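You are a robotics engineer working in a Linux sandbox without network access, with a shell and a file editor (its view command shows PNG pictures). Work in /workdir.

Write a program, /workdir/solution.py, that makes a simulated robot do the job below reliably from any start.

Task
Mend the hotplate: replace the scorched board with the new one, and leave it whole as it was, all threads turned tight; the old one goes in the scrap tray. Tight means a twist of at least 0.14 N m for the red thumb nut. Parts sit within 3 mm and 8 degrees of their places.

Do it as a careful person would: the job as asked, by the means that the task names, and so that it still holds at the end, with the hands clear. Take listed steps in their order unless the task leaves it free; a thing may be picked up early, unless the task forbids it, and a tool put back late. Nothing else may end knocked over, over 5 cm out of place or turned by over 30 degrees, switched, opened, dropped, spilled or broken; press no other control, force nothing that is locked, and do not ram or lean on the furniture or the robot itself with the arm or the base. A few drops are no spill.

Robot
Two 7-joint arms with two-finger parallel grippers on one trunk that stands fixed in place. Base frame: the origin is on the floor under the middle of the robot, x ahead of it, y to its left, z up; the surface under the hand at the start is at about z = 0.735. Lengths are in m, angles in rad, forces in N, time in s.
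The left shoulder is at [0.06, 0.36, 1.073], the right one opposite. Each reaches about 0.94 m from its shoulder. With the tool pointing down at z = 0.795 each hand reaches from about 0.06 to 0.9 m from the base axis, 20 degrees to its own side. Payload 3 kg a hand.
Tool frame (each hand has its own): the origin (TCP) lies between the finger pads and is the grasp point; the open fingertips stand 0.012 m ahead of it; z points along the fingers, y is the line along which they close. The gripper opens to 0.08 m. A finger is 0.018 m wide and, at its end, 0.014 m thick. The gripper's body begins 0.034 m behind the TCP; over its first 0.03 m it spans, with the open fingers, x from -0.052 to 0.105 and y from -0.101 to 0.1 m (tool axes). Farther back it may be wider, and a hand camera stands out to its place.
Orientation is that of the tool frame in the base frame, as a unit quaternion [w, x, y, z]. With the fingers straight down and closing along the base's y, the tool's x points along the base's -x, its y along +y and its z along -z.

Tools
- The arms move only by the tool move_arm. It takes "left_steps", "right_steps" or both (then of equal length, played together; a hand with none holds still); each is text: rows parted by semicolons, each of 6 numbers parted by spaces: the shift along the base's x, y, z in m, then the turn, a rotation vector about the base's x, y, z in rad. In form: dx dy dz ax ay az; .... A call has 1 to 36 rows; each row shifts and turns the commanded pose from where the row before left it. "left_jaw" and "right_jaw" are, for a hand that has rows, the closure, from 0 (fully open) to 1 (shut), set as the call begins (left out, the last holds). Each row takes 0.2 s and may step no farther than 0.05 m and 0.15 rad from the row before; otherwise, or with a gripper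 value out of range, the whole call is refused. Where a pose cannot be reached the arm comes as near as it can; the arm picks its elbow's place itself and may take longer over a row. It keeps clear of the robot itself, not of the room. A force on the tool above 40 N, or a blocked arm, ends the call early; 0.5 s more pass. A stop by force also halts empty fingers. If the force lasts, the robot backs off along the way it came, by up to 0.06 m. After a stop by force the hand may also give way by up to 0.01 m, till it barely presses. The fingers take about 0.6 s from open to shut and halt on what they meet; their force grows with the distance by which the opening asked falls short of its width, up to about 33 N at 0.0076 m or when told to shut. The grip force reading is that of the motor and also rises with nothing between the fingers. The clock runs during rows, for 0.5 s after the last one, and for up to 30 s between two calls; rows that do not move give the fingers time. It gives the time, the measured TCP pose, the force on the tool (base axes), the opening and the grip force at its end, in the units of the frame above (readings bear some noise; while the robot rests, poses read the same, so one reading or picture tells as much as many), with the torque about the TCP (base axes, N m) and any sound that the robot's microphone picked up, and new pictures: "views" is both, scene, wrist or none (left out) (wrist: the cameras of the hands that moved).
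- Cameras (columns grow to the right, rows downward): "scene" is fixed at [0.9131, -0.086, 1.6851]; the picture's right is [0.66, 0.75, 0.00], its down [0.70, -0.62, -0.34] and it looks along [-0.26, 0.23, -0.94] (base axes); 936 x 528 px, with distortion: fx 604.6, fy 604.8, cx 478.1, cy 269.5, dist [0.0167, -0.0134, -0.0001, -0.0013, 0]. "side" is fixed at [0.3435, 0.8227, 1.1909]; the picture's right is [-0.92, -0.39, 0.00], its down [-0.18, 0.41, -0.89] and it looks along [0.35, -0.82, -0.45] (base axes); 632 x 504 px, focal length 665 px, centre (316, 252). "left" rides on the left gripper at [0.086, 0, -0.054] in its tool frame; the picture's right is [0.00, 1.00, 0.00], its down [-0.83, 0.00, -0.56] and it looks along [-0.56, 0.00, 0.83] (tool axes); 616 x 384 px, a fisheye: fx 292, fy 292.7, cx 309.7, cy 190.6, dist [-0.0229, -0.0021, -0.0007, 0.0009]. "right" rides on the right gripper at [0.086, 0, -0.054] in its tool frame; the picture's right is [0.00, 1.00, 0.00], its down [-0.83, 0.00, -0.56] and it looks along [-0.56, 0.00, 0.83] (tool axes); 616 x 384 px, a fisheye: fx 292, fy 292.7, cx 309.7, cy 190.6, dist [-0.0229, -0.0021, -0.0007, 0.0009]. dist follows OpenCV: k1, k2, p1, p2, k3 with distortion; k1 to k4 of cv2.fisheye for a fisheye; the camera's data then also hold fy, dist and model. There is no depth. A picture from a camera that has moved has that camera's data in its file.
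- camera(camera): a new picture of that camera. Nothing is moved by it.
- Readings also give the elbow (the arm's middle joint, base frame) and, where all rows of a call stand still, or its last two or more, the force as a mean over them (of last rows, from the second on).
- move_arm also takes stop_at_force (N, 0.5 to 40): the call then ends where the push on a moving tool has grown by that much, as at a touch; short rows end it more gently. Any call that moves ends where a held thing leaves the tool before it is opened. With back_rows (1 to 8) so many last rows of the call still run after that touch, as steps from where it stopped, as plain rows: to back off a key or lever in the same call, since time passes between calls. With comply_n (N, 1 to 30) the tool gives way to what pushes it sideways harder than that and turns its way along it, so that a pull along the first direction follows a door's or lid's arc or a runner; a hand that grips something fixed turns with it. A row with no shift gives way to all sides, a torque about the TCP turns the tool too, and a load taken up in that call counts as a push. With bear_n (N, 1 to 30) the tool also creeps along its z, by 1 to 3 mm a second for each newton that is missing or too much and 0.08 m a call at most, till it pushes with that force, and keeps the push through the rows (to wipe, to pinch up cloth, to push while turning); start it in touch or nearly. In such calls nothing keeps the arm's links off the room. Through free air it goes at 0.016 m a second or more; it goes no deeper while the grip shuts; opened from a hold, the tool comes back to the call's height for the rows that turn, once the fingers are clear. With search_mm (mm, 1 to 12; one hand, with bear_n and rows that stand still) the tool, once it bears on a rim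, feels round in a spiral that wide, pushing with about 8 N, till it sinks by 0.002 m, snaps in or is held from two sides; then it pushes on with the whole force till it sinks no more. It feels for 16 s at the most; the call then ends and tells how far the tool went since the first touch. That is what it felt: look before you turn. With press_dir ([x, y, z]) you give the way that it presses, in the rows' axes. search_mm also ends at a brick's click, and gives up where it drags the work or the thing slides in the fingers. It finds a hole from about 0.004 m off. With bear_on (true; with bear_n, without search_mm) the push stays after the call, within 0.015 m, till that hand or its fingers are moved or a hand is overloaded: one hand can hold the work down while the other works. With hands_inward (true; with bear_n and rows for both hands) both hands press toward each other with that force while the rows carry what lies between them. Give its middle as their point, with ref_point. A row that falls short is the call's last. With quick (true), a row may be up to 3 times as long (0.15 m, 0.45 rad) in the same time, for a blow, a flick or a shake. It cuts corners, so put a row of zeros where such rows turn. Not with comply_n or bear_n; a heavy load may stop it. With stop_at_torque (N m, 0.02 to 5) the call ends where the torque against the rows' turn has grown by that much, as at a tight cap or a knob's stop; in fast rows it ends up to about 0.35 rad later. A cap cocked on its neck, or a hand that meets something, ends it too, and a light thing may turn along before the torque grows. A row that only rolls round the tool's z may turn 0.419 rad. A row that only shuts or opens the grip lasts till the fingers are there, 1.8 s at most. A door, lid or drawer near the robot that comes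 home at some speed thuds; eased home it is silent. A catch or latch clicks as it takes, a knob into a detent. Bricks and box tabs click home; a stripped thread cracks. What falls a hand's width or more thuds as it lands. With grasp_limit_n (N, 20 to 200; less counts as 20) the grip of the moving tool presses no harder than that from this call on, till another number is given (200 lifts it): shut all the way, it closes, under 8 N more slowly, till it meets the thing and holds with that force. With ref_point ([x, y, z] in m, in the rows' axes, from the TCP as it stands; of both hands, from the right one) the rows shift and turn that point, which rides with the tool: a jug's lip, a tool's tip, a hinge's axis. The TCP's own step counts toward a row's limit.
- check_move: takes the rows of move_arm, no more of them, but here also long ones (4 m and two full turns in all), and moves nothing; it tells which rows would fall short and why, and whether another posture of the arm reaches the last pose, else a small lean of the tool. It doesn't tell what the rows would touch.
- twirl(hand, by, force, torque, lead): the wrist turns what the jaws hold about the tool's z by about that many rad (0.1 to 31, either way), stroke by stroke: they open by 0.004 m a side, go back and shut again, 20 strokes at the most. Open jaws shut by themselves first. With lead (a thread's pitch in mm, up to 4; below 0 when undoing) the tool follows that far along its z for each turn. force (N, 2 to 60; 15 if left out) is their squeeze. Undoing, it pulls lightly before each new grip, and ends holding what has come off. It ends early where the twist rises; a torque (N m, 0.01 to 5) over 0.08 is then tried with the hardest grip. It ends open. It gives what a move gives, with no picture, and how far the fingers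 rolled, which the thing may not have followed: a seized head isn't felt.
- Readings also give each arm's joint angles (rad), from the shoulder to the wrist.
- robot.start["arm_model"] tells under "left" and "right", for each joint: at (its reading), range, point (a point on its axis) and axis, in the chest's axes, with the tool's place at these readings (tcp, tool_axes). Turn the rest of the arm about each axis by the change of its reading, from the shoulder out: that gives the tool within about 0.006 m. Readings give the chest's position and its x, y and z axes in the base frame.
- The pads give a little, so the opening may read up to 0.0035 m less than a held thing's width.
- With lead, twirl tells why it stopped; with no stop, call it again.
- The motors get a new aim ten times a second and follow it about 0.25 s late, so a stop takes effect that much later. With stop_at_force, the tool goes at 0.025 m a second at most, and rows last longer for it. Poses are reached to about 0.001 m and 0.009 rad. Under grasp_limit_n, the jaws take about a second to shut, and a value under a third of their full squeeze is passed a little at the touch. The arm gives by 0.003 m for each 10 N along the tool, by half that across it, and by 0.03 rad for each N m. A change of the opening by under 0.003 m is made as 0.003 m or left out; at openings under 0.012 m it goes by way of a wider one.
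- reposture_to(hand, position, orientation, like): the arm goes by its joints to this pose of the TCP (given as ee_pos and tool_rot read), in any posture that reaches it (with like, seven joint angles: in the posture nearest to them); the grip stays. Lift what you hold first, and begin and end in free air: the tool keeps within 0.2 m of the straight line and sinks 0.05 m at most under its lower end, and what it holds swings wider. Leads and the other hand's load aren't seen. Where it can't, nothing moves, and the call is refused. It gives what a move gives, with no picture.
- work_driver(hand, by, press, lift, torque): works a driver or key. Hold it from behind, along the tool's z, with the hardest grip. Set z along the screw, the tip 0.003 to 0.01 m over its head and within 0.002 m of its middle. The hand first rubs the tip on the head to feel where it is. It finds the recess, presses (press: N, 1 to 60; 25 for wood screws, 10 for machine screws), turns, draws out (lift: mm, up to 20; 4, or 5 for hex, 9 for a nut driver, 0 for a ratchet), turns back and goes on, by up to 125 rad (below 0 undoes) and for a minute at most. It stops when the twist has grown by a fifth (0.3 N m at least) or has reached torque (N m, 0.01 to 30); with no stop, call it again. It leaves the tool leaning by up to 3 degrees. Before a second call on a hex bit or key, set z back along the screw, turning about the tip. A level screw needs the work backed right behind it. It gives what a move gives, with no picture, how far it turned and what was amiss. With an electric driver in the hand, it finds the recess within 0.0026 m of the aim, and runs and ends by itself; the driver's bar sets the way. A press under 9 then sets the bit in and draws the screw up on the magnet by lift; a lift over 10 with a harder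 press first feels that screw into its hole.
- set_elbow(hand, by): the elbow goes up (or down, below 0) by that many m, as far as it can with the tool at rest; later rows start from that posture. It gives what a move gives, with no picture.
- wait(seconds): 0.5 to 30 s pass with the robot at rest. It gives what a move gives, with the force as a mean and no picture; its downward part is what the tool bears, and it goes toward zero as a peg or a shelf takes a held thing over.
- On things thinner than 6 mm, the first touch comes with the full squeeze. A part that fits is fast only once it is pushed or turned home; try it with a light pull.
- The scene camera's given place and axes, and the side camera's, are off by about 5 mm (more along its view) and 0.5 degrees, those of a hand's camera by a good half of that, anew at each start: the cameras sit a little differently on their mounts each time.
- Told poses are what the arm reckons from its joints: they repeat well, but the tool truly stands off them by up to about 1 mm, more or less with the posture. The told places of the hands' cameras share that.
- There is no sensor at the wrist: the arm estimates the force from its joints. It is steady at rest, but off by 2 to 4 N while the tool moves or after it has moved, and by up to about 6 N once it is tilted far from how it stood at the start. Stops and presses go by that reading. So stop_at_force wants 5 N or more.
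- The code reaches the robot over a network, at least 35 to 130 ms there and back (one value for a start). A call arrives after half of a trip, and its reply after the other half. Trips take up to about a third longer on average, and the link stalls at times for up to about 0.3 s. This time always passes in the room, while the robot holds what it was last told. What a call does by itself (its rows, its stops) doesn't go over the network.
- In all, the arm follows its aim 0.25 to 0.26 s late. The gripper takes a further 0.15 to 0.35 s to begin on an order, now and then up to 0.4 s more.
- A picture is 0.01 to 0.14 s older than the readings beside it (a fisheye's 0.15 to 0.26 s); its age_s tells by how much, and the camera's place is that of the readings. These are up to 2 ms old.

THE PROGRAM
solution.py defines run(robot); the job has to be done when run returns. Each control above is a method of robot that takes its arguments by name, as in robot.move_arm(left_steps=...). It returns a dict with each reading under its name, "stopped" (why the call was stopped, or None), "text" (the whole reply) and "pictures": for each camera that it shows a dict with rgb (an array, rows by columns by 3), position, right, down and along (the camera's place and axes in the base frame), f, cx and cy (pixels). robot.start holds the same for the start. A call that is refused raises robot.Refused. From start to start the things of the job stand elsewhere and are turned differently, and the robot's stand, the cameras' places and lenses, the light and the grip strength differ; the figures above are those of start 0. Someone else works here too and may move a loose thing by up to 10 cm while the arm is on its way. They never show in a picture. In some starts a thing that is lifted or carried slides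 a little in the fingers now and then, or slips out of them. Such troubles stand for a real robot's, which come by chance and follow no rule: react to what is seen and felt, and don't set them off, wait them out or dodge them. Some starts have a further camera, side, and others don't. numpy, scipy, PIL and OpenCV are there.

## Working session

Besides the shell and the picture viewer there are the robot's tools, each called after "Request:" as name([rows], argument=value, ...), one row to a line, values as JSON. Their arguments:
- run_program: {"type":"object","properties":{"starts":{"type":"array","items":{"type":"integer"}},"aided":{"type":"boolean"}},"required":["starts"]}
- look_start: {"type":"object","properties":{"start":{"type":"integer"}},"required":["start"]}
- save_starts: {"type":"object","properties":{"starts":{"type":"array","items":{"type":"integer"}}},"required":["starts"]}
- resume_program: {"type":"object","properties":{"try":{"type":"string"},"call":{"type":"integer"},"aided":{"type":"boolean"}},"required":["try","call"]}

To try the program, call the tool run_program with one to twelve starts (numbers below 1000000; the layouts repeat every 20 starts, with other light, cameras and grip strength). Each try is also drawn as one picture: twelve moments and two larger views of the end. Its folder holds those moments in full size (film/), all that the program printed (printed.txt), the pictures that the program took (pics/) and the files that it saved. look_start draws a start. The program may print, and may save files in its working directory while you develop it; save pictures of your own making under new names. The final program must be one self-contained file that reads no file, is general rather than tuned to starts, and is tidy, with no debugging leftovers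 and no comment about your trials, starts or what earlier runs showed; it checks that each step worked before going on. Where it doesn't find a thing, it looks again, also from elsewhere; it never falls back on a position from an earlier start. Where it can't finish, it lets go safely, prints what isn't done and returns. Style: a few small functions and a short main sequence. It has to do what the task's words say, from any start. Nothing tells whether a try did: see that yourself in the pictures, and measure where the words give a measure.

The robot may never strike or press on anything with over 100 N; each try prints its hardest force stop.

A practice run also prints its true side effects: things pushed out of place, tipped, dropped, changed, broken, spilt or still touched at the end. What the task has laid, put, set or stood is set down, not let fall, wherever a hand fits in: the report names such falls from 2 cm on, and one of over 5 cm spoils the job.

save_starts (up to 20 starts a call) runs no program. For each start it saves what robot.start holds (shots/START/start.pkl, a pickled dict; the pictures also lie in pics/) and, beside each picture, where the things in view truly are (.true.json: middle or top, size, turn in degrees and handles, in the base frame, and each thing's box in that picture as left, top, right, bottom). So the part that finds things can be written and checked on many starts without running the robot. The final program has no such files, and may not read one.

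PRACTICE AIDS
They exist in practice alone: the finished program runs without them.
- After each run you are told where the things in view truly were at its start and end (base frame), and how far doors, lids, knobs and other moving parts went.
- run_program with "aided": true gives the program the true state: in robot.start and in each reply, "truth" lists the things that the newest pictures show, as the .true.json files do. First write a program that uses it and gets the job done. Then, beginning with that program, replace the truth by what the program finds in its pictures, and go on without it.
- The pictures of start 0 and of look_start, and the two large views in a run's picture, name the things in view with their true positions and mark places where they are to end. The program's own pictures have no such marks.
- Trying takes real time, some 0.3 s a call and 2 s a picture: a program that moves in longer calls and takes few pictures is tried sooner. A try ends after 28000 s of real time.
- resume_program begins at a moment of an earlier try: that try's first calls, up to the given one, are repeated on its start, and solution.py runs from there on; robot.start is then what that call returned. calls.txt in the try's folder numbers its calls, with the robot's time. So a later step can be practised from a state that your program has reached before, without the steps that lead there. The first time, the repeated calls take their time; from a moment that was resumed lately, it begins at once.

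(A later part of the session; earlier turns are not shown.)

```bash
cd /workdir && cat src/f_job.py; cat dev/wrap.py dev/build.py dev/x_drop.py
```

```text
# ---------------------------------------------------------------- the job

@dataclass(eq=False)
class Thing:
    name: str
    outline: np.ndarray
    period: float  # it looks the same when turned by this much; 0 if it is round
    hold: float = 0.0  # height of the TCP over its foot in a grasp
    width: float = 0.0  # where it is grasped
    gape: float = 0.0  # opening with which the fingers pass it
    seat: np.ndarray = None  # its pose in the hotplate
    rests: tuple = (-0.002, 0.006)  # how far over its seat it may stop when it has gone in
    seated: bool = False
    twist: float = 0.0  # turn of the fingers about a round thing, to miss what lies beside it
    pose: np.ndarray = None
    held: np.ndarray = None  # its pose in the hand
    spot: np.ndarray = None  # its place on the table


def offset(centre, z=0.0):
    return np.array([centre.real, centre.imag, z, 0.0]) / 1000


FULL = 2 * np.pi
PITCH = 0.8  # of the studs, mm
CELL = 0.0015  # of the table's map
NUDGES = 1.2 * np.array([0, -1, 1, 1j, -1j, -1 - 1j, -1 + 1j, 1 + 1j, 1 - 1j, 2, -2])


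class Repair:
    def __init__(self, robot):
        self.left, self.right = Hand(robot, "left"), Hand(robot, "right")
        self.base, self.tray = Thing("hotplate", None, FULL), Thing("scrap tray", TRAY, np.pi)
        self.sensor = Thing("heat sensor", SENSOR, 0, 0.014, 0.024, 0.036, offset(0j, 54), (-0.001, 0.005))
        self.nuts = [Thing(f"thumb nut {k + 1}", NUT, 0, 0.0145, 0.022, 0.033, offset(post, 43), (0.0024, 0.0064))
                     for k, post in enumerate(POSTS)]
        self.coil = Thing("heating coil", COIL, FULL, 0.0205, 0.034, 0.048, offset(0j, 36))
        self.duct = Thing("air duct", DUCT, np.pi, 0.0215, 0.032, 0.0365, offset(40 - 52j, 9.6))
        self.old, self.new = (Thing(name, BOARD, FULL, 0.023, 0.024, 0.034, offset(40 - 52j, 8), (-0.002, 0.004))
                              for name in ("scorched board", "new board"))
        self.covers = [self.sensor, *self.nuts, self.coil, self.duct]
        self.things = [self.base, self.tray, self.old, self.new, *self.covers]
        self.dragged = np.zeros(2)
        for part in (self.old, *self.covers):
            part.seated = True

    # ------------------------------------------------------------ finding things

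    def base_outline(self):
        return joined(FITTINGS, *(placed(NUT, post, 43) if nut.seated else placed(STUD, post)
                                  for nut, post in zip(self.nuts, POSTS)))

    def place_base(self, pose):
        self.base.pose = pose
        for part in self.things:
            if part.seated:
                part.pose = compose(pose, part.seat)

    def measure(self, hand, thing, near):
        """The thing's pose if it lies near the given one. Seen from opposite sides, camera errors cancel."""
        z = max(TRAVEL + 0.3 * extent(thing.outline), near[2] + 0.06)
        views = hand.look_round(near, z, 0, (0.95, 0.95 - np.pi))
        pose, score = search(views, thing.outline, near, 0.008, 0.15 * bool(thing.period), 0.002, (-0.005, 0, 0.005))
        if score > 0.42 and pose[2] > TABLE - 0.004:
            return at_height(pose, near[2]) if abs(pose[2] - near[2]) < 0.0025 else at_height(pose, max(pose[2], TABLE))

    def seek(self, hand, thing):
        """Looks round for a thing that is not where it was: on the table, on top of things, farther off."""
        taken = [other.pose for other in self.things
                 if other is not thing and other.outline is thing.outline and other.pose is not None]
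        gap = min(0.0015 + extent(thing.outline) / 20, 0.005)
        for reach, top in ((0.12, 0.055), (0.12, 0), (0.24, 0)):
            views = hand.look_round(thing.pose, 0.88 + reach, reach - 0.06, (1.4, -0.7, -2.8))
            guess, _ = search(views, thing.outline, at_height(thing.pose, TABLE), reach, thing.period / 2, gap,
                              np.arange(0, top + gap, 2.5 * gap), taken)
            pose = self.measure(hand, thing, at_height(guess, guess[2] if guess[2] > TABLE + 0.004 else TABLE))
            if pose is not None:
                return pose
            taken.append(guess)
        raise Trouble(f"cannot find the {thing.name}")

    def locate(self, hand, thing):
        pose = self.measure(hand, thing, thing.pose)
        thing.pose = self.seek(hand, thing) if pose is None else pose

    def locate_base(self):
        self.base.outline = self.base_outline()
        self.locate(self.left, self.base)
        self.place_base(at_height(self.base.pose, TABLE))

    def find_hotplate(self):
        whole = joined(self.base_outline(), placed(WINDING, 0j, 36))
        for x, y in ((0.53, 0.15), (0.65, 0.3), (0.6, -0.05), (0.42, 0.2)):
            views = [self.left.look_from(x, y, 1.05)]
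            coil, _ = search(views, WINDING, np.array([x + 0.15, y, TABLE + 0.036, 0]), 0.35, 0, 0.005)
            pose, score = search(views, whole, at_height(coil, TABLE), 0.006, np.pi, 0.003)
            if score > 0.45:
                return self.place_base(pose)
        raise Trouble("cannot find the hotplate")

    def survey(self):
        """Finds the hotplate, the tray and the new board, and maps where the table is bare."""
        self.right.rest()
        self.find_hotplate()
        x, y = self.base.pose[:2]
        self.left.calibrate(min(x, 0.72), y + 0.27)
        views = [self.left.look_from(x - 0.12, y + dy, 0.98) for dy in (0.33, 0.08, -0.17)]
        self.cells = lattice((x, y + 0.05), (0.22, 0.5), CELL, TABLE)
        self.bare = bare_table(views, self.cells)
        self.locate_base()
        for thing in (self.tray, self.new):
            thing.pose, score = max((search([view], thing.outline, np.r_[x, view.origin[1], TABLE, 0], 0.22,
                                            thing.period / 2, 0.007, taken=[self.old.pose]) for view in views[::2]),
                                    key=lambda fit: fit[1])
            if score < 0.45:
                thing.pose = self.seek(self.left, thing)

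    # ------------------------------------------------------------ room on the table

    def footprint(self, thing, pose):
        outline = HOUSING if thing is self.base else thing.outline
        corners = (outline[:, :2] @ about_z(pose[3])[:2, :2].T + pose[:2] - self.cells[0, 0, :2]) / CELL
        hull = cv2.convexHull(np.int32(np.round(corners[:, ::-1])))
        return cv2.fillConvexPoly(np.zeros(self.bare.shape, np.uint8), hull, 1)

    def clearance(self, part):
        """For each cell of the map, the distance to anything that is in the part's way."""
        free = self.bare.copy()
        for other in self.things:
            for pose in (None if other.seated else other.pose, other.spot):
                if other is not part and pose is not None:
                    free[self.footprint(other, pose) > 0] = False
        return ndimage.distance_transform_edt(np.pad(free, 1))[1:-1, 1:-1].astype(np.float32) * CELL

    def reserve(self, part):
        """Chooses a bare spot beside the hotplate where the part and the fingers fit and the hands reach."""
        base, clear = self.base.pose, self.clearance(part)
        hands = [self.left, self.right] if part is self.old else [self.left]
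        allowed = (apart(self.cells, base) > 0.155) & np.all([hand.reaches(self.cells) for hand in hands], 0)
        away = apart(self.cells, base + [-0.05, 0.25, 0, 0])
        room = 0.002 if part in (self.coil, self.old) else 0.021
        options = []
        for yaw in base[3] + np.linspace(-np.pi, np.pi, 16 if part.period else 1, endpoint=False):
            shape = self.footprint(part, np.r_[self.cells[70, 70], yaw])[:141, :141]
            spare = cv2.erode(clear, shape, borderValue=0) - room
            cost = away - 8 * np.minimum(spare, 0.012) + 0.01 * abs(yaw - base[3])
            cost[~allowed | (spare < 0)] = np.inf
            options.append((cost.min(), *self.cells.reshape(-1, 3)[cost.argmin()], yaw))
        if min(options)[0] < np.inf:
            part.spot = np.array(min(options)[1:])
        elif part.spot is None:
            raise Trouble(f"no room on the table for the {part.name}")

    def drag(self, shift):
        """Slides the whole hotplate along the table by the coil's hub."""
        hand = self.left
        self.grasp(hand, self.coil)
        start = hand.pose
        hand.rise(0.002, 0.001)
        hand.go(hand.aim + np.r_[shift, 0, 0], 0.002, force=20)
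        self.dragged += (hand.pose - start)[:2]
        self.place_base(self.base.pose + (hand.pose - start) * [1, 1, 0, 0])
        self.release(hand)
        self.locate_base()

    def make_room(self):
        """Pulls the hotplate closer if a nut is out of reach, and chooses a spot for each part."""
        hand = self.left
        far = max((nut.pose for nut in self.nuts), key=lambda pose: apart(pose, hand.shoulder))
        if not hand.reaches(far):
            self.drag((hand.shoulder - far[:2]) * (1 - (REACH - 0.002) / apart(far, hand.shoulder)))
        if max(apart(nut.pose, hand.shoulder) for nut in self.nuts) > REACH + 0.005:
            raise Trouble("a thumb nut is out of reach")
        relayed = [] if hand.reaches(self.tray.pose) or self.right.reaches(self.old.pose) else [self.old]
        for part in (self.coil, *relayed, self.duct, self.sensor, *self.nuts):
            self.reserve(part)

    # ------------------------------------------------------------ handling parts

    def tool_yaw(self, thing, pose):
        """Square to the thing, and with the camera on the side away from the hotplate's tall parts."""
        base = self.base.pose
        facing = np.arctan2(*(base - pose)[1::-1]) if apart(base, pose) > 0.1 else base[3]
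        return facing + (wrap(pose[3] - facing, thing.period) if thing.period else thing.twist)

    def straddle(self, hand, part):
        """Brings the open fingers down on both sides of a part."""
        self.locate(hand, part)
        hand.travel(np.r_[part.pose[:2], TRAVEL, self.tool_yaw(part, part.pose)], part.gape)
        if hand.descend(part.pose[2] + part.hold, 0.004) > 0.0055:
            part.twist = wrap(part.twist + 0.8, np.pi)
            raise Trouble(f"something is in the way at the {part.name}")

    def take_hold(self, hand, part):
        """Notes how the part sits in the fingers, which have centred and squared it."""
        if not hand.holds(part):
            hand.grip(part.gape)
            part.pose = self.seek(hand, part)
            raise Trouble(f"the fingers missed the {part.name}")
        hand.load, part.twist = part, 0.0
        part.held = compose(inverse(hand.pose), part.pose) * [1, 0, 1, 0]

    def grasp(self, hand, part):
        self.straddle(hand, part)
        hand.grip(0)
        self.take_hold(hand, part)

    def lower(self, hand, goal, start=TRAVEL):
        """Lowers the held part onto `goal` and tells how far above it the part came to rest."""
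        tool = compose(np.r_[goal[:3], self.tool_yaw(hand.load, goal)], inverse(hand.load.held))
        hand.travel(at_height(tool, start))
        if start < tool[2] + 0.025 or hand.descend(tool[2] + 0.022, 0.005) < 0.002:
            hand.descend(tool[2] - 0.005, 0.0012)
        return hand.pose[2] - tool[2]

    def release(self, hand):
        part, hand.load = hand.load, None
        part.pose = compose(hand.pose, part.held)
        hand.grip(part.gape)
        hand.rise(0.03, 0.01)

    def set_down(self, hand, goal):
        part = hand.load
        self.lower(hand, goal)
        self.release(hand)
        part.pose[2] = goal[2]

    def let_go(self):
        """Sets down whatever is held, and looks where a part that slipped out has come down."""
        for hand in (self.left, self.right):
            part = hand.load
            if part and not hand.holds(part):
                part.pose, hand.load = compose(hand.pose, part.held), None
                part.pose = self.seek(hand, part)
            elif part and part.seated:
                self.release(hand)
            elif part:
                self.set_down(hand, part.pose if part.spot is None else part.spot)

    # ------------------------------------------------------------ taking apart

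    def turn(self, nut, way, **options):
        """Twirls a nut down (1) or up (-1) its stud for a while; gives why it stopped and how far it rolled."""
        stopped, rolled = self.left.twirl(by=31 * way, lead=PITCH * way, **options)
        rise = np.clip(nut.pose[2] - way * rolled / FULL * PITCH / 1000 - TABLE - nut.seat[2], 0, 0.005)
        nut.pose = at_height(self.left.pose, TABLE + nut.seat[2] + rise)
        return stopped, rolled

    def unscrew(self, nut):
        hand = self.left
        for _ in range(6):
            self.straddle(hand, nut)
            if "come off" in self.turn(nut, -1)[0]:
                nut.pose[2] = hand.pose[2] - nut.hold - 0.001
                return self.take_hold(hand, nut)
        raise Trouble(f"the {nut.name} does not come off")

    def pull_off(self, cap):
        hand = self.left
        self.grasp(hand, cap)
        for step in (0.0005, 0.005, 0.002):
            hand.rise(0.005, step)
            if hand.heard("pop"):
                return
            hand.rise(-0.005, 0.002)
        raise Trouble(f"the {cap.name} does not come off")

    def take_out(self, hand, part):
        if part.seated and hand is self.left:
            self.locate_base()
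        if part.seated and part in self.nuts:
            self.unscrew(part)
        elif part.seated and part is self.sensor:
            self.pull_off(part)
        else:
            self.grasp(hand, part)
        part.seated = False
        hand.rise(0.025, 0.005)

    def park(self, part):
        self.reserve(part)
        self.take_out(self.left, part)
        self.set_down(self.left, part.spot)
        self.locate(self.left, part)
        if apart(part.pose, self.base.pose) < 0.12:
            raise Trouble(f"the {part.name} still lies in the hotplate")

    def scrap(self):
        """The old board goes to the tray: with the right hand if the tray is far, by way of the table if need be."""
        board = self.old
        hand = self.left if self.left.reaches(self.tray.pose) else self.right
        if hand is self.right:
            if not hand.reaches(board.pose):
                self.park(board)
            self.left.rest()
            hand.calibrate(self.tray.pose[0] - 0.08, self.tray.pose[1])
        self.locate(hand, self.tray)
        self.take_out(hand, board)
        goals = [compose(at_height(self.tray.pose, TABLE) + [0, 0, 0, turn], offset(-20 - 4j, 4)) for turn in (0, np.pi)]
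        self.set_down(hand, min(goals, key=lambda goal: apart(goal, hand.shoulder)))
        self.locate(hand, board)
        self.locate(hand, self.tray)
        if apart(compose(board.pose, offset(20 + 4j)), self.tray.pose) > 0.02 or board.pose[2] > TABLE + 0.008:
            raise Trouble("the scorched board does not lie in the tray")
        board.spot = None
        self.right.rest()
< truncated lines 309-383 >
..., job.put_in, part) for part in (job.new, *job.covers[::-1])),
             ("leave the hotplate where it stood", job.slide_back)]
    for done, (name, *step) in enumerate(steps):
        if trouble := job.persist(*step):
            print(f"Could not {name}: {trouble}. Not done: " + "; ".join(each[0] for each in steps[done:]))
            break
    job.persist(job.rest)


# ======== development logging (not part of the final program)
import sys, time, pickle, traceback, functools, os
np.set_printoptions(suppress=True, linewidth=220)
LOG = {}
def _f(p): return '(%.1f %.1f %.1f %.1f)' % (*(np.asarray(p[:3]) * 1e3), np.degrees(p[3]))
def _log(*a): print(*a, file=LOG['f']); LOG['f'].flush()
def _truth(reply):
    t = reply.get('truth') or []
    return t['things'] if isinstance(t, dict) else t
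def _tp(t):
    off = {'heating coil': (-0.0115, 0), 'new board': (-0.02, -0.004), 'scorched board': (-0.02, -0.004), 'hotplate': (-0.03, 0)}.get(t['name'], (0, 0))
    y = np.radians(t['yaw']); return np.r_[np.array(t['centre'][:2]) + about_z(y)[:2, :2] @ off, t['foot_top_z'][0], y]
def _kind(o):
    for n, m in (('red thumb nut', NUT), ('heat sensor', SENSOR), ('heating coil', COIL), ('air duct', DUCT), ('board', BOARD), ('scrap tray', TRAY), ('stud', STUD), ('winding', WINDING)):
        if o is m: return n
    return 'hotplate'
class Proxy:
    def __init__(s, robot): s.r = robot; s.start = robot.start; s.Refused = robot.Refused; s.n = 0
    def __getattr__(s, name):
        def call(**kw):
            s.n += 1
            try: r = getattr(s.r, name)(**kw)
            except s.Refused as e: _log('   REFUSED', name, e); raise
            if name == 'camera':
                LOG['truth'] = _truth(r); h = getattr(LOG['job'], kw['camera'], None); LOG['pic'] = s.n; r['pictures'][kw['camera']]['n'] = s.n
                pickle.dump(dict(pic=r['pictures'][kw['camera']], truth=LOG['truth'], pose=h.pose, mount=h.mount, opening=h.opening, load=h.load and h.load.name), open(f'v{s.n}.pkl', 'wb'))
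            elif name == 'twirl' or r.get('stopped') or r.get('heard') or 'stop_at_force' in kw:
                k = 'right' if 'right_steps' in kw else 'left'
                st = str(r.get('stopped') or ''); st = 'F@' + st.split()[3] if 'changed by as much' in st else st[:90]
                _log(f'     #{s.n} {name[:5]} p{np.round(np.array(r[k + "_ee_pos"]) * 1e3, 1)} F{r[k + "_wrist_force"]} op{r[k + "_opening"]}', r.get('fingers rolled', ''), r.get('heard', ''), st)
            if 'time' in r: LOG['t'] = r['time']
            return r
        return call
_search = search
def search(views, outline, pose, reach, *a, **kw):
    p, sc = _search(views, outline, pose, reach, *a, **kw); k = _kind(outline); extra = ''
    T = [t for t in LOG.get('truth', []) if t['name'] == k or (k == 'board' and t['name'] in ('new board', 'scorched board'))]
    if T:
        t = min(T, key=lambda t: apart(_tp(t), p)); d = p - _tp(t); d[3] = wrap(d[3], np.pi) if k not in ('red thumb nut', 'heat sensor') else 0
        extra = 'err' + _f(d) + (f' tilt{t["tilt"]}' if t['tilt'] else '')
    _log(f'    v{",".join(str(v.picture["n"]) for v in views)} {k} r{reach} s{sc:.2f}', _f(p), 'd' + _f(p - pose), extra)
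    return p, sc
_calibrate = calibrate
def calibrate(*a):
    m = _calibrate(*a); _log('    mount', np.round(m[0] * 1e3, 2), m[1], round(m[2] * 1e3, 3)); return m
def _traced(name, depth):
    f = getattr(Repair, name)
    def g(self, *a):
        LOG['job'] = self
        if depth == 0: _log(f'== {name}', *[x.name for x in a if isinstance(x, Thing)], f't{LOG.get("t", 0):.0f} call {LOG["p"].n} real {time.time() - LOG["t0"]:.0f}')
        try: r = f(self, *a)
        except Trouble as e:
            if not getattr(e, 'seen', 0): _log(f'  !! TROUBLE in {name}: {e}'); e.seen = 1
            raise
        if name == 'lower': _log(f'   lower -> {r * 1e3:.1f}')
        if name == 'take_hold': _log('   held', _f(a[1].held))
        if name == 'reserve': _log('   spot', a[0].name, _f(a[0].spot))
        return r
    setattr(Repair, name, g)
for _n in ('survey', 'make_room', 'park', 'scrap', 'put_in', 'slide_back'): _traced(_n, 0)
for _n in ('lower', 'take_hold', 'reserve', 'let_go'): _traced(_n, 1)
_run = run
def run(robot):
    LOG['f'] = open('log.txt', 'w'); LOG['t0'] = time.time(); LOG['p'] = Proxy(robot)
    try: _run(LOG['p'])
    except Exception: _log(traceback.format_exc()); print('CRASH', traceback.format_exc()[-300:])
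    _log('end', LOG.get('t'), 'real', time.time() - LOG['t0'])
_persist = Repair.persist
RESUME = None
def persist(self, step, *part):
    LOG['k'] = LOG.get('k', -1) + 1; LOG['job'] = self
    if RESUME:
        if LOG['k'] < RESUME['k']: return
        if LOG['k'] == RESUME['k']:
            for t, d in zip(self.things, RESUME['things']): vars(t).update({k: d[k] for k in ('seated', 'pose', 'spot')})
            self.left.mount, self.right.mount = RESUME['mounts']; self.bare = RESUME['bare']; self.dragged = RESUME.get('dragged', np.zeros(2))
            self.cells = RESUME['cells'][0] + np.stack(np.broadcast_arrays(*np.ogrid[:self.bare.shape[0], :self.bare.shape[1]], 0), -1) * 0.0015
    if hasattr(self, 'bare'):
        pickle.dump(dict(k=LOG['k'], dragged=self.dragged, things=[{k: v for k, v in vars(t).items() if k != 'outline'} for t in self.things], cells=(self.cells[0, 0], self.cells.shape), bare=self.bare, mounts=(self.left.mount, self.right.mount)), open(f'state{LOG["p"].n}.pkl', 'wb'))
    return _persist(self, step, *part)
Repair.persist = persist
import glob,sys,zlib,base64
s=''.join(open(f).read() for f in sorted(glob.glob('/workdir/src/*.py')))
if sys.argv[1]=='dev': s+=open('/workdir/dev/wrap.py').read()
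for f in sys.argv[2:]:
    if f.endswith('.pkl'): s+='\nimport zlib,base64\nRESUME=pickle.loads(zlib.decompress(base64.b64decode(%r)))\n'%base64.b64encode(zlib.compress(open(f,'rb').read()))
    else: s+='\n'+open(f).read()
open('/workdir/solution.py','w').write(s); compile(s,'solution.py','exec'); print(len(s.split('\n')),'lines')
# drops each part once per step, at a random point of its carry
_rng = None
_th = Repair.take_hold
def take_hold(self, hand, part):
    _th(self, hand, part)
    key = (LOG['k'],)
    if key not in LOG.setdefault('dropped', set()) and LOG['k'] >= 2 and LOG['k'] < 16 and _rng.random() < P_DROP:
        LOG['phase'] = _rng.choice(['up', 'travel', 'down'], p=[.2, .65, .15])
    LOG['dropped'].add(key)
Repair.take_hold = take_hold
P_DROP = 1.0
_go = Hand.go
def go(self, pose, step=0.04, width=None, force=None):
    ph = LOG.get('phase'); s = pose - self.aim
    kind = 'travel' if np.hypot(*s[:2]) > 0.03 else 'up' if s[2] > 0.015 else 'down' if s[2] < -0.008 else None
    if self.load and ph and ph == kind and not self.load.seated:
        LOG['phase'] = None; part = self.load; f = _rng.uniform(0.1, 0.95)
        _go(self, self.aim + f * s, step)
        p0 = self.pose
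        n = np.linalg.norm(s[:3]); d = s * min(1 - f, 0.08 / n)
        self.play([np.r_[d[:3], 0, 0, 0] / 2] * 2, part.width + 0.014); self.aim = self.pose
        self.robot.wait(seconds=2)
        r = self.robot.r.camera(camera='scene'); self.robot.n += 1
        T = _truth(r); name = 'red thumb nut' if 'nut' in part.name else part.name
        T = [t for t in T if t['name'] == name]
        B = LOG['job'].base.pose
        _log('  DROP', part.name, ph, 'at', _f(compose(inverse(B), p0)), '->', *[f"{_f(compose(inverse(B), _tp(t)))} tilt{t['tilt']}" for t in T])
        raise Trouble('dropped')
    return _go(self, pose, step, width, force)
Hand.go = go
def _run(robot):
    global _rng
    _rng = np.random.default_rng(int(abs(robot.start['pictures']['scene']['rgb'].astype(int).sum())))
    job = Repair(robot)
    steps = [(job.survey,), (job.make_room,), *((job.park, part) for part in job.covers), (job.scrap,), *((job.put_in, part) for part in (job.new, *job.covers[::-1])), (job.slide_back,), (job.rest,)]
    lost = []
    for step in steps:
        if step[-1] in lost: LOG['k'] += 1; continue
        if t := job.persist(*step):
            _log('FAIL', t); print('FAIL', t)
            if step[-1] not in (*job.nuts, job.sensor) or step[-1].seated: break
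            lost.append(step[-1])
    job.persist(job.rest)
```

```bash
cd /workdir && sed -n 300,400p src/f_job.py; cat dev/rv.py dev/load.py dev/drops.py dev/sub.py; ls runs
```

```text
        self.take_out(hand, board)
        goals = [compose(at_height(self.tray.pose, TABLE) + [0, 0, 0, turn], offset(-20 - 4j, 4)) for turn in (0, np.pi)]
        self.set_down(hand, min(goals, key=lambda goal: apart(goal, hand.shoulder)))
        self.locate(hand, board)
        self.locate(hand, self.tray)
        if apart(compose(board.pose, offset(20 + 4j)), self.tray.pose) > 0.02 or board.pose[2] > TABLE + 0.008:
            raise Trouble("the scorched board does not lie in the tray")
        board.spot = None
        self.right.rest()

    # ------------------------------------------------------------ putting together

    def insert(self, part):
        """Takes up a part and feels it into its seat, as far as it goes without force."""
        hand, start = self.left, TRAVEL
        self.locate_base()
        self.grasp(hand, part)
        for nudge in NUDGES:
            height = self.lower(hand, compose(self.base.pose, part.seat + offset(nudge)), start)
            if part.rests[0] < height < part.rests[1]:
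                return
            start = hand.pose[2] + 0.004
        raise Trouble(f"the {part.name} does not go into its place")

    def tighten(self, nut):
        hand, total = self.left, 0.0
        hand.load, nut.seated, nut.pose = None, True, compose(hand.pose, nut.held)
        for _ in range(6):
            stopped, rolled = self.turn(nut, 1, torque=0.22 if total < 45 else 0.17)
            total += rolled
            if "torque asked for" in stopped and total > 25:
                return
            self.straddle(hand, nut)
        raise Trouble(f"the {nut.name} does not get tight")

    def press_home(self, cap):
        for force in (20, 27, 34):
            self.left.rise(-0.016, 0.001, force)
            if self.left.heard("snap"):
                return
        raise Trouble(f"the {cap.name} does not snap in")

    def put_in(self, part):
        if part.seated:
            self.park(part)
        self.insert(part)
        if part in self.nuts:
            self.tighten(part)
        else:
            if part is self.sensor:
                self.press_home(part)
            self.release(self.left)
        part.seated = True
        self.locate_base()
        seat = part.pose
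        self.locate(self.left, part)
        if apart(part.pose, seat) > 0.0024 or part.pose[2] > seat[2] + 0.002 or abs(part.pose[3] - seat[3]) > 0.08:
            raise Trouble(f"the {part.name} does not sit in its place")

    def slide_back(self):
        if np.linalg.norm(self.dragged) > 0.008:
            self.drag(-self.dragged)

    def rest(self):
        self.left.rest()
        self.right.rest()

    def persist(self, step, *part):
        """Tries a step a few times, each time with empty hands. Gives what went wrong in the end, or None."""
        for _ in range(7):
            try:
                self.let_go()
                return step(*part)
            except (Trouble, self.left.robot.Refused) as error:
                trouble = error
        return trouble


def run(robot):
    job = Repair(robot)
    steps = [("look the table over", job.survey), ("make room", job.make_room),
             *((f"take off the {part.name}", job.park, part) for part in job.covers),
             ("put the scorched board in the scrap tray", job.scrap),
             *((f"fit the {part.name}", job.put_in, part) for part in (job.new, *job.covers[::-1])),
             ("leave the hotplate where it stood", job.slide_back)]
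    for done, (name, *step) in enumerate(steps):
        if trouble := job.persist(*step):
            print(f"Could not {name}: {trouble}. Not done: " + "; ".join(each[0] for each in steps[done:]))
            break
    job.persist(job.rest)
exec(open('/workdir/dev/load.py').read())
import re
def V(run,n):
    d=pickle.load(open(f'/workdir/runs/{run}/v{n}.pkl','rb')); return View(d['pic'],d['mount']),d
KIND={'red thumb nut':NUT,'heat sensor':SENSOR,'heating coil':COIL,'air duct':DUCT,'board':BOARD,'scrap tray':TRAY,'stud':STUD,'hotplate':BASE,'winding':WINDING}
def fits(run):
    out=[]
    for l in open(f'/workdir/runs/{run}/log.txt'):
        m=re.match(r'\s+v(\d+) (.+?) r([\d.]+) s([-\d.]+) \(([^)]*)\) d\(([^)]*)\)',l)
        if m:
            f=lambda s:np.array([float(x) for x in s.split()])*[1e-3,1e-3,1e-3,np.pi/180]
            out.append(dict(n=int(m[1]),kind=m[2],reach=float(m[3]),score=float(m[4]),pose=f(m[5]),d=f(m[6])))
    return out
def show(run,ns,size=380,cols=4,**k):
    ims=[]
    for f in fits(run):
        if f['n'] in ns:
            v,d=V(run,f['n']); ims.append(overlay(v,KIND[f['kind']],f['pose'],size,f"{f['n']} {f['kind']} {f['score']}",**k))
    grid(ims,cols)
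import glob,sys,pickle,numpy as np,cv2,time
sys.path.insert(0,'/workdir/dev')
for _f in sorted(glob.glob('/workdir/src/*.py')): exec(compile(open(_f).read(),_f,'exec'))
from geo import L,LP,grid,start,things
RUNS=['011_start2','011_start3','011_start4','011_start5','011_start6','011_start13','011_start15','010_start16']
def tr(d,name):
    t=d['truth']; t=t['things'] if isinstance(t,dict) else t
    return [x for x in t if x['name']==name]
np.set_printoptions(suppress=True,linewidth=220)
MOUNT=pickle.load(open('/workdir/dev/mounts.pkl','rb'))
X1=np.array([1.4,2.2,3.55,-0.5,2.6,-2.5])*1e-3
def VW(run,tag):
    d=LP(run,tag); m=MOUNT.get(run,X1)
    if run.startswith('01') and f"012_start{run.split('start')[1]}" in MOUNT: m=MOUNT[f"012_start{run.split('start')[1]}"]
    return View(d['pic'],m),d
def tpose(t):
    off={'heating coil':(-0.0115,0),'new board':(-0.02,-0.004),'scorched board':(-0.02,-0.004),'hotplate':(-0.03,0)}.get(t['name'],(0,0))
    y=np.radians(t['yaw']); return np.r_[np.array(t['centre'][:2])+about_z(y)[:2,:2]@off,t['foot_top_z'][0],y]
def samples(v,o,pose):
    spin=np.exp(1j*pose[3]); flat=pose[0]+1j*pose[1]+spin*(o[:,0]+1j*o[:,1]); n=spin*(o[:,2]+1j*o[:,3])
    f=np.cos(np.angle(n/(complex(*v.origin[:2])-flat))); z=pose[2]+o[:,4]+(o[:,5]-o[:,4])*np.clip(0.5-1.5*f,0,1)
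    return np.stack([flat.real,flat.imag,z],-1),n
def overlay(v,o,pose,size=380,text='',g=1.3,h=None):
    u=v.pixels(samples(v,o,pose)[0]); lo,hi=np.clip(u.min(0),0,[616,384]),np.clip(u.max(0),0,[616,384]); c=(lo+hi)/2; h=h or max((hi-lo).max()*0.6,12); s=size/2/h
    im=cv2.warpAffine(v.picture['rgb'],np.array([[s,0,size/2-c[0]*s],[0,s,size/2-c[1]*s]]),(size,size),flags=cv2.INTER_CUBIC)
    im=(255*(im/255.)**(1/g)).astype(np.uint8)
    for q in (u-c)*s+size/2: cv2.circle(im,tuple((q*16).astype(int)),20,(0,255,255),-1,cv2.LINE_AA,4)
    cv2.putText(im,text,(3,14),0,0.45,(255,255,0),1); return im
def diff(p,q): return np.round(np.r_[(p-q)[:3]*1e3,np.degrees(wrap(p[3]-q[3]))],1)
BASE=joined(FITTINGS,*(placed(STUD,post) for post in POSTS)); WHOLE=joined(FITTINGS,placed(WINDING,0j,36),*(placed(NUT[::2],post,43) for post in POSTS))
import re,glob,sys,numpy as np
for f in sorted(glob.glob(f'/workdir/runs/{sys.argv[1]}/log.txt')):
    L=open(f).read().split('\n'); out=[]
    for i,l in enumerate(L):
        m=re.match(r'\s+DROP (.*) (up|travel|down) at \((.*?)\) ->(.*)',l)
        if not m: continue
        p=np.array(m[3].split(),float); c=[(np.array(a.split(),float),b) for a,b in re.findall(r'\((.*?)\) tilt(\S+)',m[4])]
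        c=min(c,key=lambda e:np.hypot(*(e[0]-p)[:2])) if c else None
        step=[x for x in L[:i] if x.startswith('==')][-1].split(' t')[0] if 'thumb' not in l else ''
        # outcome
        j=i+1; tr=[]; name=m[1]
        while j<len(L) and not (L[j].startswith('==') and name not in L[j] and 'scrap' not in L[j]) and not L[j].startswith('end'):
            if 'TROUBLE' in L[j] and 'dropped' not in L[j]: tr.append(L[j].split(': ',1)[1][:22])
            if L[j].startswith('FAIL'): tr.append('FAIL'); break
            j+=1
        print(f.split('/')[-2][-2:],name[-11:],m[2],p[:3].round().astype(int),'->',(c[0][:3].round().astype(int),c[1]) if c else None,sorted(set(tr)))
def sub(f,a,b):
    s=open(f).read(); assert s.count(a)==1,(f,a,s.count(a)); open(f,'w').write(s.replace(a,b))
002_start1
003_start1
004_start1
005_start1
005_start21
006_start1
007_start1
008_start1
010_start16
011_start13
011_start15
011_start2
011_start3
011_start4
011_start5
011_start6
012_start0
012_start14
012_start15
012_start16
012_start4
012_start7
013_start1
014_start7
015_start20
015_start28
015_start29
015_start30
015_start31
015_start34
015_start35
015_start36
016_start32
016_start34
016_start37
016_start38
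016_start39
017_start34
018_start41
018_start42
018_start43
018_start44
018_start45
018_start46
018_start52
018_start53
018_start56
018_start57
018_start58
018_start59
019_start60
019_start61
019_start62
019_start63
019_start64
019_start65
019_start67
019_start68
019_start69
019_start70
019_start71
019_start76
020_start61
021_start61
```

View /workdir/start0/pics/000_scene.png

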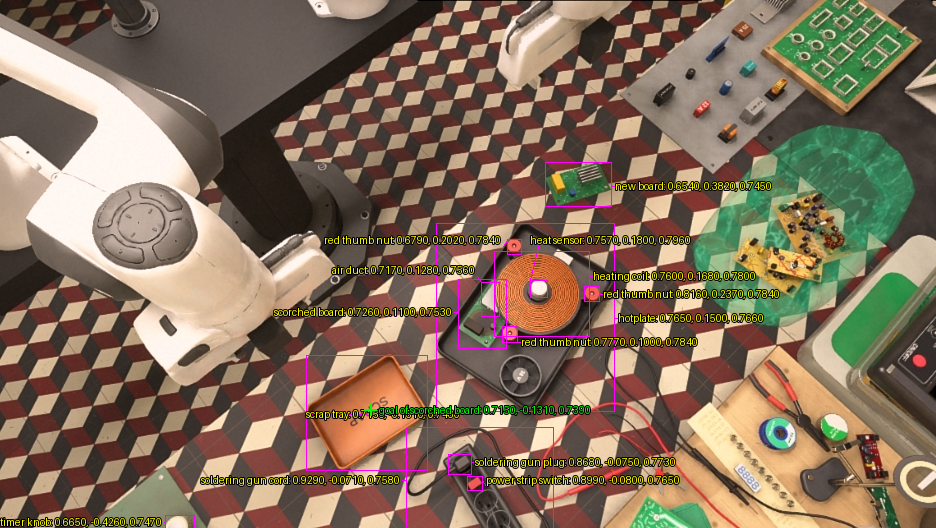

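```bash
cd /workdir && python3 dev/drops.py '019_*' | grep -v "nut\|sensor" | cut -c1-200; cat dev/x_t.py
```

```text
60 eating coil travel [-125   37   99] -> (array([-155,   46,    0]), '12') ['FAIL', 'the left hand did not ']
61 eating coil down [-348    8   66] -> (array([-348,    7,    0]), '0') []
61 air duct up [ 40 -51  40] -> (array([ 40, -51,  10]), '0') ['FAIL', 'the left hand did not ']
62 eating coil travel [-253   57  100] -> (array([-265,   60,   -6]), '10') ['FAIL', 'the left hand did not ']
63 eating coil down [-283  -13   64] -> (array([-283,  -13,    0]), '0') []
63 air duct travel [-173   82  101] -> (array([-231,  119,    0]), '0') []
63 rched board down [316 -76  58] -> (array([317, -77,   4]), '0') []
63 new board travel [-84  -6  99] -> (array([-48, -24,   7]), '7') []
63 air duct travel [-196   97  100] -> (array([-141,  140,    0]), '90') ['FAIL', 'the fingers missed the', 'the left hand did not ']
65 eating coil down [-287  -84   49] -> (array([-286,  -85,    0]), '0') []
65 air duct up [ 40 -52  49] -> (array([ 39, -51,  10]), '0') ['FAIL', 'the left hand did not ']
65 rched board travel [197 -64 100] -> (array([260, -59,   4]), '14') ['FAIL', 'the left hand did not ']
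67 eating coil up [ 0  0 70] -> (array([ 0, -1, 36]), '0') ['FAIL', 'cannot find the heatin']
68 eating coil travel [-48  -8  99] -> (array([-92, -15,  -1]), '16') ['FAIL', 'cannot find the heatin']
69 eating coil down [-234  -32   79] -> (array([-235,  -32,    0]), '0') []
69 air duct down [-337   36   60] -> (array([-331,   47,    0]), '90') ['FAIL', 'the left hand did not ']
70 eating coil travel [-207   -6   99] -> (array([-273,    0,   -4]), '9') ['cannot find the heatin']
70 air duct travel [-34 -43 100] -> (array([-58, -35,   4]), '180') ['FAIL', 'the left hand did not ']
71 eating coil travel [-61 -33 101] -> (array([-142,  -68,   -7]), '27') ['FAIL', 'cannot find the heatin', 'the left hand did not ']
def _run(robot):
    job = Repair(robot); h = job.left; LOG['job'] = job; job.right.rest()
    def st(tag): _log(tag, _f(h.pose), 'r%.2f' % apart(h.pose, h.shoulder), 'rel%.1f' % (h.pose[3] - h.bearing(h.pose)), np.round(h.reply['left_joint angles'], 1), h.reply['left_elbow'][2], 't', h.reply['time'])
    def look(p, turns=(0.95, 0.95 - np.pi), z=0.85):
        for t in turns:
            try: h.travel(np.r_[p, z, h.bearing(np.array(p)) + t], 0.08)
            except Trouble as e: _log(e)
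            st('  look')
    def at(p, yaw):
        try: h.travel(np.r_[p, 0.84, yaw])
        except Trouble as e: _log(e)
        st('  at  ')
    def fix():
        h.go(at_height(h.aim, 0.98)); b = h.bearing(h.aim)
        q = np.roll(Rotation.from_matrix(about_z(b) @ np.diag([-1., 1, -1])).as_quat(), 1)
        r = robot.reposture_to(hand='left', position=list(h.aim[:3]), orientation=list(q), like=[-b, 0.3, 0, 1.9, 0, 1.0, 0])
        h.note(r); h.aim = h.pose; st('FIX   ')
    base = (0.6, 0.116)
    for k, s in enumerate([(0.513, 0.311), (0.505, 0.435), (0.68, 0.31), (0.504, 0.261), (0.64, 0.46), (0.518, 0.373), (0.47, 0.33), (0.8, 0.5)]):
        look(base); look(base); at(base, -1.6); at(s, np.arctan2(base[1] - s[1], base[0] - s[0])); look(s)
        if k in (1, 5): look(s, (1.4, -0.7, -2.8), 1.0)
        if k in (3, 7): fix()
    look((0.597, -0.194)); fix(); look((0.597, -0.194))
```

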